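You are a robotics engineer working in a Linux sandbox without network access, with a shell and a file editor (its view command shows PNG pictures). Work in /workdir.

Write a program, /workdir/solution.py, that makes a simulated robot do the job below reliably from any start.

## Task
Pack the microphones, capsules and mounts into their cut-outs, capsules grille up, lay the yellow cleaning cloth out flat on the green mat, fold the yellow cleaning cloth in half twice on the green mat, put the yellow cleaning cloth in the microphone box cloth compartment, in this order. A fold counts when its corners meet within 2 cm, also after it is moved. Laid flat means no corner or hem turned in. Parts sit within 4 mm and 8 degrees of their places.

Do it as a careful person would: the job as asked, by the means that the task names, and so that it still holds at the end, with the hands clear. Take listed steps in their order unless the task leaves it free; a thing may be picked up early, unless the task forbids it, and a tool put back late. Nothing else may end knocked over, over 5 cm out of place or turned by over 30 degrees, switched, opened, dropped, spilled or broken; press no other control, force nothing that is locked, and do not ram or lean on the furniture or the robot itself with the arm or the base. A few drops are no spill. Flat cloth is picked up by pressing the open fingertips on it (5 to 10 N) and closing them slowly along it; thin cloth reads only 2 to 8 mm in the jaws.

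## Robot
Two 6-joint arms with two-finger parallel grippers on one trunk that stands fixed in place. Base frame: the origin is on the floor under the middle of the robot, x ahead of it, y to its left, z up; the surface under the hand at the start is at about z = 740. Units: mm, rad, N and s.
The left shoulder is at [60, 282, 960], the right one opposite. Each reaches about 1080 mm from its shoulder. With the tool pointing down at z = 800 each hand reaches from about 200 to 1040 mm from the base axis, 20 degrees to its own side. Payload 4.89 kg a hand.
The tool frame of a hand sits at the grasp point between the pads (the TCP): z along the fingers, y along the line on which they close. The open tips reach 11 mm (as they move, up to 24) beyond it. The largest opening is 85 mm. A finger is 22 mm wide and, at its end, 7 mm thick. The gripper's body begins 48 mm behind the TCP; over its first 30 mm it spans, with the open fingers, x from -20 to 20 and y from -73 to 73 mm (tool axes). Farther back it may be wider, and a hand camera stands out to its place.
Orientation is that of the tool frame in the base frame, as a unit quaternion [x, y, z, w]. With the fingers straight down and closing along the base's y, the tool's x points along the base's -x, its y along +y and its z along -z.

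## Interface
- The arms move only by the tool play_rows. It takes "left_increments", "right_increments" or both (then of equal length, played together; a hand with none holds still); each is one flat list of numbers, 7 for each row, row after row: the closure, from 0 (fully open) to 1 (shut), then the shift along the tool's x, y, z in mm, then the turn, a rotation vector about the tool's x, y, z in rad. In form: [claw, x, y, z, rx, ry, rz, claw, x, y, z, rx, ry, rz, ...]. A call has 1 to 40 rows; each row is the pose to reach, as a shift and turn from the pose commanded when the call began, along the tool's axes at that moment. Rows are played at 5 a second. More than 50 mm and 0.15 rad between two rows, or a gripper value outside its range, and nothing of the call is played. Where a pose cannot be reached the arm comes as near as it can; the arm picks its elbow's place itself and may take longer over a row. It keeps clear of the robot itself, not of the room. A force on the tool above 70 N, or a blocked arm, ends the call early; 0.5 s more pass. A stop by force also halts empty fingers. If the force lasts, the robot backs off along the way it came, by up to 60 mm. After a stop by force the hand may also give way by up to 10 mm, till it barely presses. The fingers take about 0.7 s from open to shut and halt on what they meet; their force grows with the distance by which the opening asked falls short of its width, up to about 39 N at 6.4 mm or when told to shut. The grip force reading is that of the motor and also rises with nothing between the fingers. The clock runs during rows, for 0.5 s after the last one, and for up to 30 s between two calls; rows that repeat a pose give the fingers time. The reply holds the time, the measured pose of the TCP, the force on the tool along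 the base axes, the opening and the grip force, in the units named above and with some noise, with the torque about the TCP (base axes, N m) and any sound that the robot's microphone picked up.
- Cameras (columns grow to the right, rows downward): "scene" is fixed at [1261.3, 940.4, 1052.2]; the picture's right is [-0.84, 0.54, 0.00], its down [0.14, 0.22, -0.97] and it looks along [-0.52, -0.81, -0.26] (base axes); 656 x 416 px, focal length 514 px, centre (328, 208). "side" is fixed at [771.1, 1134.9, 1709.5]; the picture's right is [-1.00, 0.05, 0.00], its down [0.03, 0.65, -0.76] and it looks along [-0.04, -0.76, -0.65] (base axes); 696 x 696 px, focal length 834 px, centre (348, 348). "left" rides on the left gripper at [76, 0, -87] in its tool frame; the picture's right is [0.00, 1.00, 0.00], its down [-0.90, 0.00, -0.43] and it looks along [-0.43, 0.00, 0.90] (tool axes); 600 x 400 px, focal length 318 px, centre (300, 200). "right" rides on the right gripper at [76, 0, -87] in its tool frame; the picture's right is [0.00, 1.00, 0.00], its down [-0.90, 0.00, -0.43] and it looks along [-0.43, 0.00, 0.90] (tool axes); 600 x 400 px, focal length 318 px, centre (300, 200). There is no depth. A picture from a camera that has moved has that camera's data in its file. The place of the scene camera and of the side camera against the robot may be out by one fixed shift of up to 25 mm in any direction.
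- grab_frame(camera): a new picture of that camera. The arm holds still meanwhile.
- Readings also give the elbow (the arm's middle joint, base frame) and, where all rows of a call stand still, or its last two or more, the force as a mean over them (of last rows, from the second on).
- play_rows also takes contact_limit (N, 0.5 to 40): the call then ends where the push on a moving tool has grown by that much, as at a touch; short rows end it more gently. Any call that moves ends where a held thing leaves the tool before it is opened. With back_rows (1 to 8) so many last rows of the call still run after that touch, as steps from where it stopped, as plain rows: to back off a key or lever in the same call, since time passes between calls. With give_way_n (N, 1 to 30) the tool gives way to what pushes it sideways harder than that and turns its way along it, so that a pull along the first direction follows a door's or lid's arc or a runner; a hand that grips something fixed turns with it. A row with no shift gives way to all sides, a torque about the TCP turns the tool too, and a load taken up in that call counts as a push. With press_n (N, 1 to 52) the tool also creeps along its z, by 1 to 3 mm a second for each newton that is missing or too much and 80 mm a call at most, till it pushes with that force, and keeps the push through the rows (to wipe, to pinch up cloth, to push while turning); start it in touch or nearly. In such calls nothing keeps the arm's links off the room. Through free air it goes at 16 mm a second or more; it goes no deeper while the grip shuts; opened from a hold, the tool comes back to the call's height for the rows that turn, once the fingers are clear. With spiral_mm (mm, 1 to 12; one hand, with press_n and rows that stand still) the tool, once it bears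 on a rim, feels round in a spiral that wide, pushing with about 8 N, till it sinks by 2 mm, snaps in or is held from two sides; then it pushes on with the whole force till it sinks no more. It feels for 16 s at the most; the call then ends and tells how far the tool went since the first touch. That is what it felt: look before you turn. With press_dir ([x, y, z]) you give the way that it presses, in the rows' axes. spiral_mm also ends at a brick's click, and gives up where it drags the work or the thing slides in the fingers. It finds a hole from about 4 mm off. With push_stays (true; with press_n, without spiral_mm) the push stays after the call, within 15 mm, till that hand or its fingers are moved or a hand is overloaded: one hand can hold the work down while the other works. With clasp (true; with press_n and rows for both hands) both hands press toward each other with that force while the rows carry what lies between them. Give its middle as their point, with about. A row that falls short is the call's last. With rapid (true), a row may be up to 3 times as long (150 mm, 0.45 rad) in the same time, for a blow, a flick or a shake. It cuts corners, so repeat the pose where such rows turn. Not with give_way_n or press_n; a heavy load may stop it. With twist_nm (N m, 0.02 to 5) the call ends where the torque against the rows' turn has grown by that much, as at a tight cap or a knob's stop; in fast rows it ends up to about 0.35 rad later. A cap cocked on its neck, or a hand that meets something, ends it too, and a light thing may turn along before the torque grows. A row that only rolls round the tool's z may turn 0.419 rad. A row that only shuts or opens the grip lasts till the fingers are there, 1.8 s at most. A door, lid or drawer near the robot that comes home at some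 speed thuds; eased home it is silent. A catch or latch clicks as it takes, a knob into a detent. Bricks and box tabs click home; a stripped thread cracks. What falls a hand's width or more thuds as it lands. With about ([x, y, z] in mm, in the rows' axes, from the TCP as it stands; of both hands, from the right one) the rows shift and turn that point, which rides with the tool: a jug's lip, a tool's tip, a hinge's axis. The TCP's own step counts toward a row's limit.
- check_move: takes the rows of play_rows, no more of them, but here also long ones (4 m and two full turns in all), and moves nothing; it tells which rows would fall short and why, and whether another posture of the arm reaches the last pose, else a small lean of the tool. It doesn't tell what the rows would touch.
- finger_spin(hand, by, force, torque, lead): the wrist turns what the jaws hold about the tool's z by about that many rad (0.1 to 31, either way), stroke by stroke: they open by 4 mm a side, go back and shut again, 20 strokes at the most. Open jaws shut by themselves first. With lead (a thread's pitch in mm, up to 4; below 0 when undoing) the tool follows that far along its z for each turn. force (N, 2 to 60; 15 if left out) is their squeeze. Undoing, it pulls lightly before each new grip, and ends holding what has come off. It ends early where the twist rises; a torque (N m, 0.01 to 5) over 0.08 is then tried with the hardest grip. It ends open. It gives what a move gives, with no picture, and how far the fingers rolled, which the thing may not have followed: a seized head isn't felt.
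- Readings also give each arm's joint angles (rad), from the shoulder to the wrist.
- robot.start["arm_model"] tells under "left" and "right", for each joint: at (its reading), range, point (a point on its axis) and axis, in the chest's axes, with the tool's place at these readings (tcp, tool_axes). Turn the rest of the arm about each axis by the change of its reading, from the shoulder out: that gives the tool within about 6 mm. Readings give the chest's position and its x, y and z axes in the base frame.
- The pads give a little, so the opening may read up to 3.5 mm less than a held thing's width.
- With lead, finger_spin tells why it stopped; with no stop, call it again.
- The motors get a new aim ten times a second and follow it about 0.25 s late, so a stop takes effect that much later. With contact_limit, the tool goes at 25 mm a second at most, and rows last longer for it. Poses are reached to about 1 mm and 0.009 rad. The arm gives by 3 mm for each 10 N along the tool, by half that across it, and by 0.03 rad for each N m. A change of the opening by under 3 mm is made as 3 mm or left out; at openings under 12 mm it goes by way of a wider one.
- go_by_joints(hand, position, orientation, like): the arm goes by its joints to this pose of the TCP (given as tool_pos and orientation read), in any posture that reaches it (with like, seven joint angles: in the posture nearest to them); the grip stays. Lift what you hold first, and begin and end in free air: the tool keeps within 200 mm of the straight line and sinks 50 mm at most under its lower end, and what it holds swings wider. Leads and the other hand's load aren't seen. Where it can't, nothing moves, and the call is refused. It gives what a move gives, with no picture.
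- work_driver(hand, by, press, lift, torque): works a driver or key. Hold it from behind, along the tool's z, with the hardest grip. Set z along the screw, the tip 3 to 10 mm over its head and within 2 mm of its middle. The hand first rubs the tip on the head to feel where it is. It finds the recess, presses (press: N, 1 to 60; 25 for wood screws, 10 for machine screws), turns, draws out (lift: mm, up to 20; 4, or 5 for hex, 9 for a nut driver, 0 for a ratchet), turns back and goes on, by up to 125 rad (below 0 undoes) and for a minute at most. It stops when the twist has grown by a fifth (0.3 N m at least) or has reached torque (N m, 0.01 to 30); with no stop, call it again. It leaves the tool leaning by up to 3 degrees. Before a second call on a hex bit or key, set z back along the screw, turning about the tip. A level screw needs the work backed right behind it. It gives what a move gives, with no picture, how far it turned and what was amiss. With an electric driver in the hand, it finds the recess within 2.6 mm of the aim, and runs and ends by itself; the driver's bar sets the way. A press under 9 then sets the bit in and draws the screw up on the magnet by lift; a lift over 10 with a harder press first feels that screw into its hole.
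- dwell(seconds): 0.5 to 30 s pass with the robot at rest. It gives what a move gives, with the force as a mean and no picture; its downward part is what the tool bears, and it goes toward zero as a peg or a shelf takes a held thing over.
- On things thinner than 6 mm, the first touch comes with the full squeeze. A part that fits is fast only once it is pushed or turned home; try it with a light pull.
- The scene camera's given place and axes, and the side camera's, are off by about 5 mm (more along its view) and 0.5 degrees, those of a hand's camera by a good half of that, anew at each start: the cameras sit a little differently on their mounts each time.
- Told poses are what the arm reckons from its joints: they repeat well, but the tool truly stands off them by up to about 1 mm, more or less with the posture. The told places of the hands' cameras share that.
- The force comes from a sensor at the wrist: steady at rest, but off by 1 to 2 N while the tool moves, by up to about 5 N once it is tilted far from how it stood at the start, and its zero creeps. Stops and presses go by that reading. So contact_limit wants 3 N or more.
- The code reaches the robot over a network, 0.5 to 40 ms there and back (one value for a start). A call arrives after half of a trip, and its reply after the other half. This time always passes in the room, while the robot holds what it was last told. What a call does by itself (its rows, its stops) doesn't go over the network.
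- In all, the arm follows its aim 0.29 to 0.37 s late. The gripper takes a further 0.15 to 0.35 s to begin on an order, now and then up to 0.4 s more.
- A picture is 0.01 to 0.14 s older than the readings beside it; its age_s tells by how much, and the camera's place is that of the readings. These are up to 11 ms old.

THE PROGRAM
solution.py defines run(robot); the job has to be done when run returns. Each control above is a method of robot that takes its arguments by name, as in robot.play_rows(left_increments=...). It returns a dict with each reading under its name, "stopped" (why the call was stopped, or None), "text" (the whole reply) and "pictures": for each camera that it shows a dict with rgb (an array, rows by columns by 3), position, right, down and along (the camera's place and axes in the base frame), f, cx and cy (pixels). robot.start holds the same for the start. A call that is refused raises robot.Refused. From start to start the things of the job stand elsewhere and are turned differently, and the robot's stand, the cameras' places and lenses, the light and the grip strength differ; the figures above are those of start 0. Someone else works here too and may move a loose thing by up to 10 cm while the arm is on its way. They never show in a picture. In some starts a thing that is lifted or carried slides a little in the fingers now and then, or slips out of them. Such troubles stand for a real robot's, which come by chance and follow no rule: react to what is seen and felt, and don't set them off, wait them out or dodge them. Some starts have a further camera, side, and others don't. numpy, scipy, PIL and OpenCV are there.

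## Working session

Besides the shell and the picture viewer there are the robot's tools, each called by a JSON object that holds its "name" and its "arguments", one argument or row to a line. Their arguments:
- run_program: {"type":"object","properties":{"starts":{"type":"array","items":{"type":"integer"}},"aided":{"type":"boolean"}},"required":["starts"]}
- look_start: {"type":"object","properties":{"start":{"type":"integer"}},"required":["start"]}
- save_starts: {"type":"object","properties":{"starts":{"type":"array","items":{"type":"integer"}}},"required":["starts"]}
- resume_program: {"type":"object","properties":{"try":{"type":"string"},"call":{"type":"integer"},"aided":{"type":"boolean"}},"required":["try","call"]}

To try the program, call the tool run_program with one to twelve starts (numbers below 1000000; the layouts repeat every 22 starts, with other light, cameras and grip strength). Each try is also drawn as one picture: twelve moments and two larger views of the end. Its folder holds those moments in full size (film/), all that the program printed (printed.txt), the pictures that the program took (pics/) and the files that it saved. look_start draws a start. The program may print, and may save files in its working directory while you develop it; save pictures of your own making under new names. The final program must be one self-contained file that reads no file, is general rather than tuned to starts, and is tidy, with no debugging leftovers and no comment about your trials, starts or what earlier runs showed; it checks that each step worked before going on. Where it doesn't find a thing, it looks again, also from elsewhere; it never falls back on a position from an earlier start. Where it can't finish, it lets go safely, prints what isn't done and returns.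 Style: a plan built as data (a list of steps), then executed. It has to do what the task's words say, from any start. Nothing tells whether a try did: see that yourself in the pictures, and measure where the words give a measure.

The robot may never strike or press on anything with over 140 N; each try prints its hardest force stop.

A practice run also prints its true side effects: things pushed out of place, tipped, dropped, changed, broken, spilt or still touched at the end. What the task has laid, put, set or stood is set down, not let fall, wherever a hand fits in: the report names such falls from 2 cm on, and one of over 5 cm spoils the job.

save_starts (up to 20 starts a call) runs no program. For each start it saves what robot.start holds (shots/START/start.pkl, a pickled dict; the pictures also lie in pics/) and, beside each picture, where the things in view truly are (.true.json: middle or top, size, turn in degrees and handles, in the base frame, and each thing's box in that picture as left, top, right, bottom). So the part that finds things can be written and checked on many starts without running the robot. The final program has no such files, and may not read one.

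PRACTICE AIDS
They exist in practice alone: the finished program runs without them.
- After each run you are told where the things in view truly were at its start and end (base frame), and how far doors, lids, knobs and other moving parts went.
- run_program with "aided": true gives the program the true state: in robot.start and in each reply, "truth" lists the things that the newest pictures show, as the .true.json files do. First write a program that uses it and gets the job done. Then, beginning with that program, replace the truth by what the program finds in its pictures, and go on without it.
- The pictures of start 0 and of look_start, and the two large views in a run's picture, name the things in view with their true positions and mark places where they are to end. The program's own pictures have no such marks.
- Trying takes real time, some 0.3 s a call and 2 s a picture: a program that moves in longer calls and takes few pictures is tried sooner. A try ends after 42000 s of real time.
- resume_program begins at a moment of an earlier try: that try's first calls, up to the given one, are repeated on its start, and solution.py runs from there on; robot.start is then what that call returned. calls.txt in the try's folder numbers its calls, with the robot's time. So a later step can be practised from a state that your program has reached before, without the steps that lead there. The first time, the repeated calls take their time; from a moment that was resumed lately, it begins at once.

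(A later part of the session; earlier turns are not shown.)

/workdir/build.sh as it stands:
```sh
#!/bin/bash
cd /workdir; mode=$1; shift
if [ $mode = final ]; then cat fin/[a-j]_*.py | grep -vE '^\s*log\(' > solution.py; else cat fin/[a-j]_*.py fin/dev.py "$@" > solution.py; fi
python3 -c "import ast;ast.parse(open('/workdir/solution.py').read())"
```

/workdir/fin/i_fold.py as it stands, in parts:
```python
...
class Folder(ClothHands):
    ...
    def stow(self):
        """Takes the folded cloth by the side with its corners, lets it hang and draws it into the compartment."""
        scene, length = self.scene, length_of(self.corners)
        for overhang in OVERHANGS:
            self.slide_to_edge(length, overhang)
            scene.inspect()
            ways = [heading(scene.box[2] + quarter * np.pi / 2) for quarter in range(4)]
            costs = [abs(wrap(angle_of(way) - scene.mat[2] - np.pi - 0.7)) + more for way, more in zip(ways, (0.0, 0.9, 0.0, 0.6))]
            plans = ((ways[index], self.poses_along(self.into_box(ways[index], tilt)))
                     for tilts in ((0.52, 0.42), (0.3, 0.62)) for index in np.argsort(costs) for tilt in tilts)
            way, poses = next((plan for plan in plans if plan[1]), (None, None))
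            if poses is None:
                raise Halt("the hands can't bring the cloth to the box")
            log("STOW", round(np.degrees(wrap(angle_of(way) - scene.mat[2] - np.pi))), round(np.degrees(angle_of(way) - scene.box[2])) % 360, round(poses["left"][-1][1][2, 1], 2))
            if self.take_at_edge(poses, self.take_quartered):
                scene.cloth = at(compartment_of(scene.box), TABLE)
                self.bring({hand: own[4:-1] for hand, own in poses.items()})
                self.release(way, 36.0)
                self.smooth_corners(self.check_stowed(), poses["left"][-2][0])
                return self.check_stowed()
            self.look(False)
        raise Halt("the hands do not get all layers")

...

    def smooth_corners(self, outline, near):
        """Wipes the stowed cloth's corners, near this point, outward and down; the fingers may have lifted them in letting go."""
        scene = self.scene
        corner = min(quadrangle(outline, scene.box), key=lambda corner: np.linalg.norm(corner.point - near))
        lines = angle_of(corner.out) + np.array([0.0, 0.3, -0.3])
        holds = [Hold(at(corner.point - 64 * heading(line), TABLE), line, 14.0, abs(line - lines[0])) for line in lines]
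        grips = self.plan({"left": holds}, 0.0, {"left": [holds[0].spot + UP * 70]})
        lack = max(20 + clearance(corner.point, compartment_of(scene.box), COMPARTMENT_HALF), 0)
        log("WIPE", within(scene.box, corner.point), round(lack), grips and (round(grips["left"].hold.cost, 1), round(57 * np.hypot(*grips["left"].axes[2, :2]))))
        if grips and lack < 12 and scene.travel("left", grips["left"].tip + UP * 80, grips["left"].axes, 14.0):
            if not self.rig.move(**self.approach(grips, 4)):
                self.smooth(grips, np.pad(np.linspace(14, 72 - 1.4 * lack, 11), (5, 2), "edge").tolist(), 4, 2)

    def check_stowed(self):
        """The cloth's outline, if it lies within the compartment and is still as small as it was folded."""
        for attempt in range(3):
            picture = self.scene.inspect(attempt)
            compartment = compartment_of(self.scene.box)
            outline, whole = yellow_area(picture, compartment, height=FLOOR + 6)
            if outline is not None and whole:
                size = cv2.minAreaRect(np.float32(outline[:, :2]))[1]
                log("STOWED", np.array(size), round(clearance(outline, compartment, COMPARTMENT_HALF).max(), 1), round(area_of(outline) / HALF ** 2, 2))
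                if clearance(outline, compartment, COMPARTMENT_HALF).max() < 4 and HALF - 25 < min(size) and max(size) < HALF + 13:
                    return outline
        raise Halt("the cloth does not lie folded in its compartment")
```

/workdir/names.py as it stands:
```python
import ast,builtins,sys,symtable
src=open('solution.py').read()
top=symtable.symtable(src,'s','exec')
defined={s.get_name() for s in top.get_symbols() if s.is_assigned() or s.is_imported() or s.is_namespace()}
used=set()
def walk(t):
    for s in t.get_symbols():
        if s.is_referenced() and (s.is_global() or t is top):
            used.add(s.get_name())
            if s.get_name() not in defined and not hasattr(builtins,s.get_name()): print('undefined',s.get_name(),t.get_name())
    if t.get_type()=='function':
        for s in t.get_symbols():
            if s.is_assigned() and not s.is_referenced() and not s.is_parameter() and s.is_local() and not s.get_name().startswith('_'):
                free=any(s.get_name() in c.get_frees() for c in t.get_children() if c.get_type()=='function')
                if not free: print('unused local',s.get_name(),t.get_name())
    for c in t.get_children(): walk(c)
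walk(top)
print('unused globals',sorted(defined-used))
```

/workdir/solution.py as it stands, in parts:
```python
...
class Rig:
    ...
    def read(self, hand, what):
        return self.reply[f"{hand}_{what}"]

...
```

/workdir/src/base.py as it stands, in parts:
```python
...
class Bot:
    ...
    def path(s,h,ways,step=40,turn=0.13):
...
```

View /tmp/wipe.png

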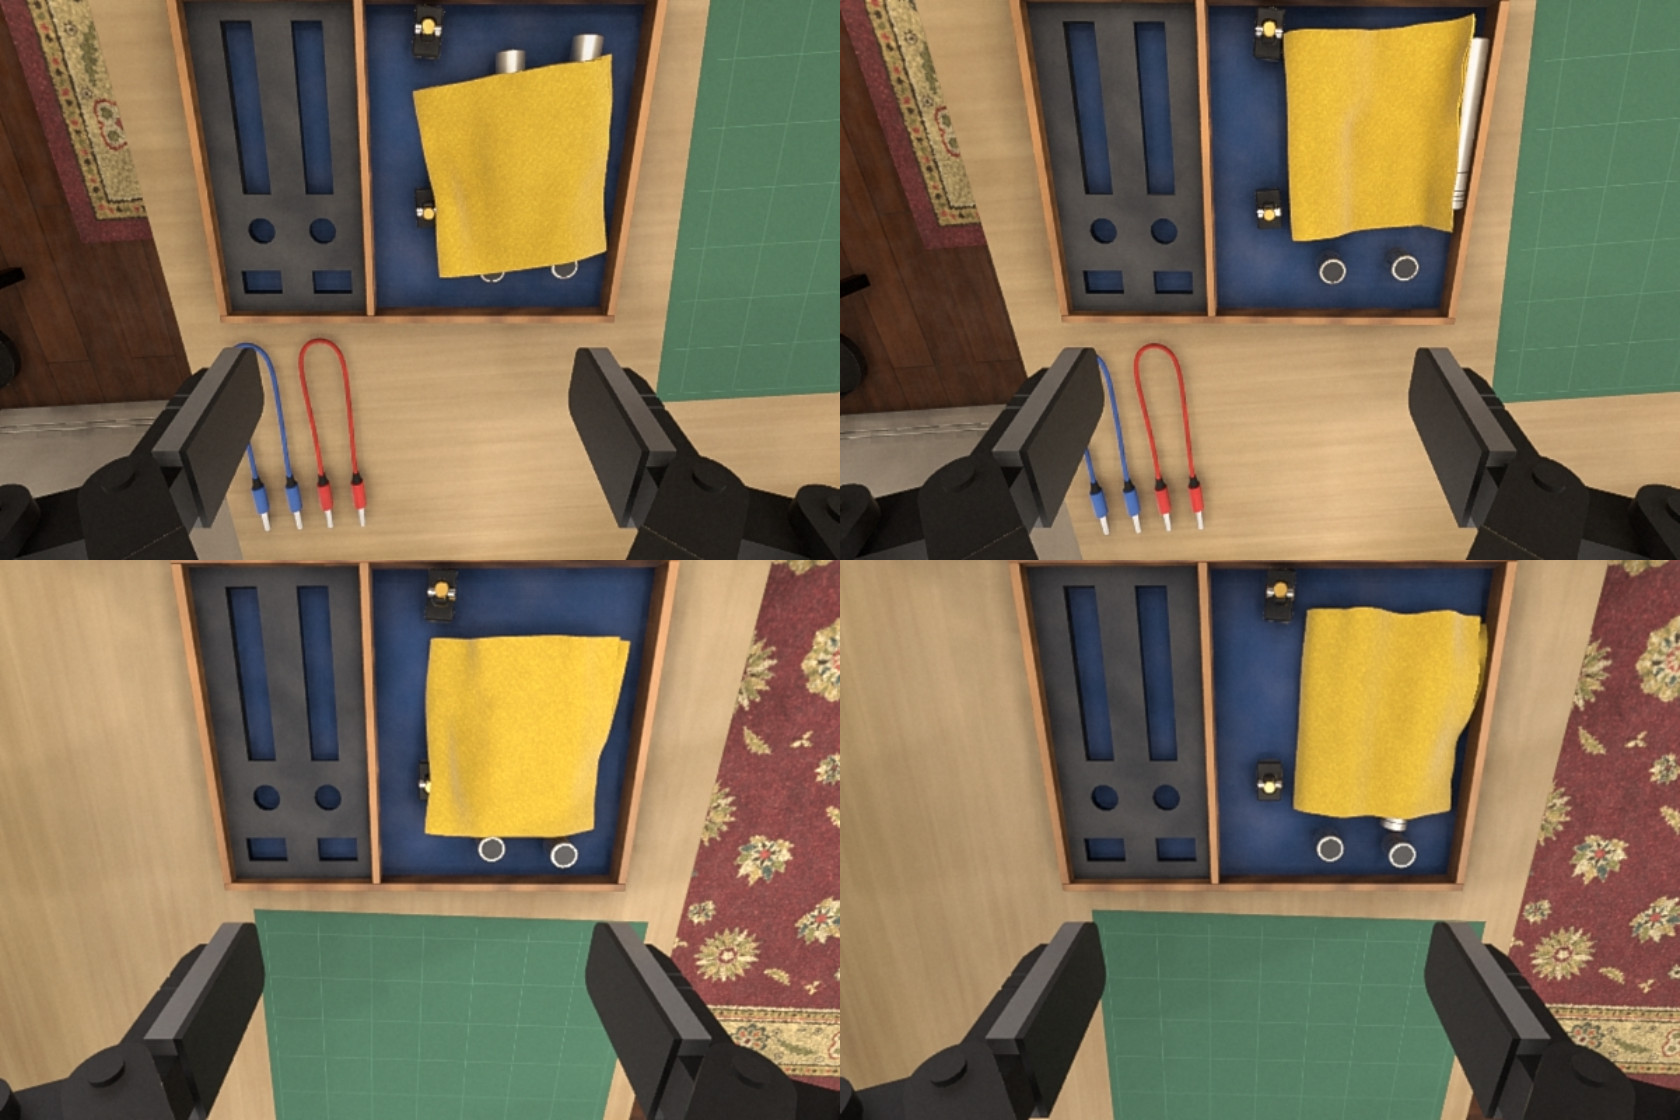

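```bash
cd /workdir; cp -r fin old/fin_D_wipe; python3 - <<'E'
import re
p='fin/i_fold.py'; s=open(p).read()
s=s.replace('''                self.smooth_corners(self.check_stowed(), poses["left"][-2][0])\n''','')
a=s.index('    def smooth_corners'); b=s.index('    def check_stowed')
s=s[:a]+s[b:]
old=open('old/fin_C/i_fold.py').read()
s=s[:s.index('    def check_stowed')]+old[old.index('    def check_stowed'):]
open(p,'w').write(s)
E
./build.sh final; diff old/final_C.py solution.py; grep -n "log(\|truth\|pickle\|open(" solution.py; python3 names.py; wc -l solution.py
```

```text
1166a1167,1168
>         if len(doubtful) < 2 * len(SIZES):
>             raise Halt("a part is still loose")
1579c1581
< PATIENCE = 2100.0                 # after so many seconds on the robot's clock the cloth is not laid out anew
---
> PATIENCE = 4000.0                 # after so many seconds on the robot's clock the cloth is not laid out anew
1840,1841c1842,1846
<     def check_fold(self, length):
<         """Looks whether the folded cloth has this length, its width and full corners, and whether it lies smooth."""
---
>     def check_fold(self, length, most_skew=np.inf):
>         """Looks whether the folded cloth has this length, its width and full corners, and whether it lies smooth.
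> 
>         The skew is the difference in length of its right and left sides; a skew crease sets the corners apart by twice as much.
>         """
1844,1845c1849,1851
<         if (excess.max() > 9 or excess.min() < -12 or max(corner.gap for corner in square) > min(9 + self.rejected, 12)
<                 or dark_lines(self.scene.last_picture, self.scene.last_outline) > 200 * (1 + self.rejected)):
---
>         if (excess.max() > 9 or excess.min() < -12 or abs(excess[0] - excess[2]) > most_skew
>                 or max(corner.gap for corner in square) > min(9 + self.rejected, 12)
>                 or dark_lines(self.scene.last_picture, self.scene.last_outline) > 200 + 30 * self.rejected):
2025c2031
<                 return self.check_fold(HALF)
---
>                 return self.check_fold(HALF, 7.0)
2099c2105
< Step = namedtuple("Step", "name action tries back_to", defaults=[3, None])       # after a failure, work goes on at `back_to` or here
---
> Step = namedtuple("Step", "name action tries go_to", defaults=[3, None])         # after a failure, work goes on at `go_to` or here
2103,2104c2109,2112
<     packing = [Step(f"pack {kind} {number}", partial(packer.pack, kind, index))
<                for kind in ("microphone", "capsule", "mount") for number, index in ((1, 1), (2, 0))]
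---
>     """A part that can't be packed waits till the others, which may hem it in, are out of its way."""
>     parts = {f"pack {kind} {number}": partial(packer.pack, kind, index)
>              for kind in ("microphone", "capsule", "mount") for number, index in ((1, 1), (2, 0))}
>     first, *following = [*parts, "check the packed parts"]
2108,2109c2116,2117
<         *packing,
<         Step("check the packed parts", packer.check, 3, packing[0].name),
---
>         *[Step(name, action, 3, after) for (name, action), after in zip(parts.items(), following)],
>         Step(following[-1], packer.check, 4, first),
2123c2131
<     """Does the steps in their order, going back where one fails; returns those that are left undone."""
---
>     """Does the steps in their order, taking a detour where one fails; returns those that are left undone."""
2134c2142
<                 index = names.index(step.back_to or step.name)
---
>                 index = names.index(step.go_to or step.name)
732:    light = cv2.GaussianBlur(np.log(chart.rgb.sum(2) + 10), (0, 0), 1.3)
unused local masks shows
unused local normal side
unused local radius rings
unused local sector rings
unused local index rings
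unused local outline find_mat
unused local way yellow_area
unused local angle make_room
unused local reach free_spot
unused local x free_spot
unused local y free_spot
unused local picture check
unused local first arcs
unused local last arcs
unused local shares arcs
unused local swings plan
unused local dodges plan
unused local index genexpr
unused local out pinch
unused local swings hoist
unused local out sweep
unused local arm smooth
unused local out smooth
unused local inward set_down
unused local half holds_at
unused local slack spread
unused local y courses
unused local combing courses
unused local run_up courses
unused local end courses
unused local side poses_along
unused local spot slide
unused local axes slide
unused local opening slide
unused local count slide_to_edge
unused local scene scoop
unused local ahead move_toes
unused local toe move_toes
unused local axes move_toes
unused local y layer_hangs
unused local z layer_hangs
unused local shift fold_again
unused local tilt genexpr
unused local scene flip
unused local hinge flip
unused local radius flip
unused local half into_box
unused local middle into_box
unused local let_go run
unused local failures run
unused globals ['run']
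2163 solution.py
```

```bash
cd /workdir; (time OMP_NUM_THREADS=1 timeout 200 python3 fake7.py 21 19) 2>&1 | tail -n 15; python3 - <<'E'
import os,glob,time
for d in sorted(glob.glob('runs/05[12]_*')):
    t=float(open(d+'/calls.txt').read().strip().split('\n')[-1].split()[1])
    ts=[os.path.getmtime(f) for f in glob.glob(d+'/*')+glob.glob(d+'/pics/*')+glob.glob(d+'/film/*')]
    ts=[x for x in ts if x>1e9]
    print(d,t,time.strftime('%H:%M:%S',time.gmtime(min(ts))),time.strftime('%H:%M:%S',time.gmtime(max(ts))))
E
```

```text
21 t=311 cpu=25 
19 t=324 cpu=22 
All steps are done.
All steps are done.

real	0m25.685s
user	0m44.828s
sys	0m1.469s
runs/051_start5500 1050.6 19:58:15 21:53:32
runs/051_start5501 903.1 19:58:15 21:33:50
runs/051_start5504 1036.7 19:58:22 21:48:19
runs/051_start5506 692.7 19:58:19 21:06:18
runs/051_start5507 1141.9 19:57:38 22:09:03
runs/051_start5508 1651.7 19:58:14 23:13:50
runs/051_start5510 1672.4 19:58:17 23:19:21
runs/051_start5512 1979.0 19:57:36 00:03:45
runs/051_start5514 2036.5 19:57:36 00:20:42
runs/051_start5516 1164.4 19:57:37 22:04:10
runs/051_start5517 1415.7 19:57:37 22:44:11
runs/051_start5519 1175.7 19:57:38 21:37:46
runs/052_start6600 393.6 01:28:57 02:14:49
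runs/052_start6602 457.3 01:29:54 02:21:55
runs/052_start6603 396.0 01:29:55 02:16:51
runs/052_start6605 391.2 01:29:57 02:19:15
runs/052_start6607 393.1 01:29:59 02:14:46
runs/052_start6609 469.3 01:29:00 02:22:49
runs/052_start6611 396.4 01:29:57 02:17:27
runs/052_start6613 413.4 01:29:57 02:18:18
runs/052_start6616 376.3 01:29:00 02:10:12
runs/052_start6618 388.1 01:29:00 02:12:02
runs/052_start6620 406.1 01:29:00 02:15:00
runs/052_start6621 440.5 01:29:00 02:18:14
```

```bash
cd /workdir; cp solution.py old/final_D.py; cp -r fin old/fin_D; cat > cutoff.py <<'E'


_whole = run


def run(robot):
    """Practice only: breaks off when the working time is over, and notes the robot's time at each step."""
    import time
    began, clock, last = time.time(), [0.0], 1798607580.0
    last = last if 0 < last - began < 4 * 3600 else np.inf

    class Timed:
        start, Refused = robot.start, robot.Refused

        def __getattr__(self, name):
            def call(**arguments):
                spent = time.time() - began
                if time.time() > last or (spent > 163 * 60 if spent > 2.5 * clock[0] else clock[0] > 1250):
                    raise SystemError("cut off: the working time is over")
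                reply = getattr(robot, name)(**arguments)
                clock[0] = reply.get("time", clock[0])
                return reply
            return call

    def noted(owner, name):
        plain = getattr(owner, name)

        def step(*arguments):
            print(f"[{clock[0]:.0f} s] {name}")
            return plain(*arguments)
        setattr(owner, name, step)

    for owner, name in ((Flattener, "flatten"), (Folder, "fold_once"), (Folder, "fold_again"), (Folder, "stow")):
        noted(owner, name)
    _whole(Timed())
E
date -u -d @1798607580; cat old/final_D.py cutoff.py > solution.py; grep -n "robot\.\w*" -o old/final_D.py | cut -d: -f2 | sort | uniq -c; sed -n 1,200p fake7.py | grep -n "solution\|run(" ; (OMP_NUM_THREADS=1 timeout 100 python3 fake7.py 21) 2>&1 | tail -n 8
```

```text
      1 robot.Refused
      1 robot.grab_frame
      1 robot.play_rows
      2 robot.start
7:    G={}; exec(compile(open('/workdir/solution.py').read(),'/workdir/solution.py','exec'),G); S,P,F,D=(G[k] for k in('Scene','Packer','Flattener','Folder'))
21 t=311 cpu=22 
[35 s] flatten
[146 s] fold_once
[171 s] fold_again
[228 s] stow
All steps are done.
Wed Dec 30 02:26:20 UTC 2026
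```

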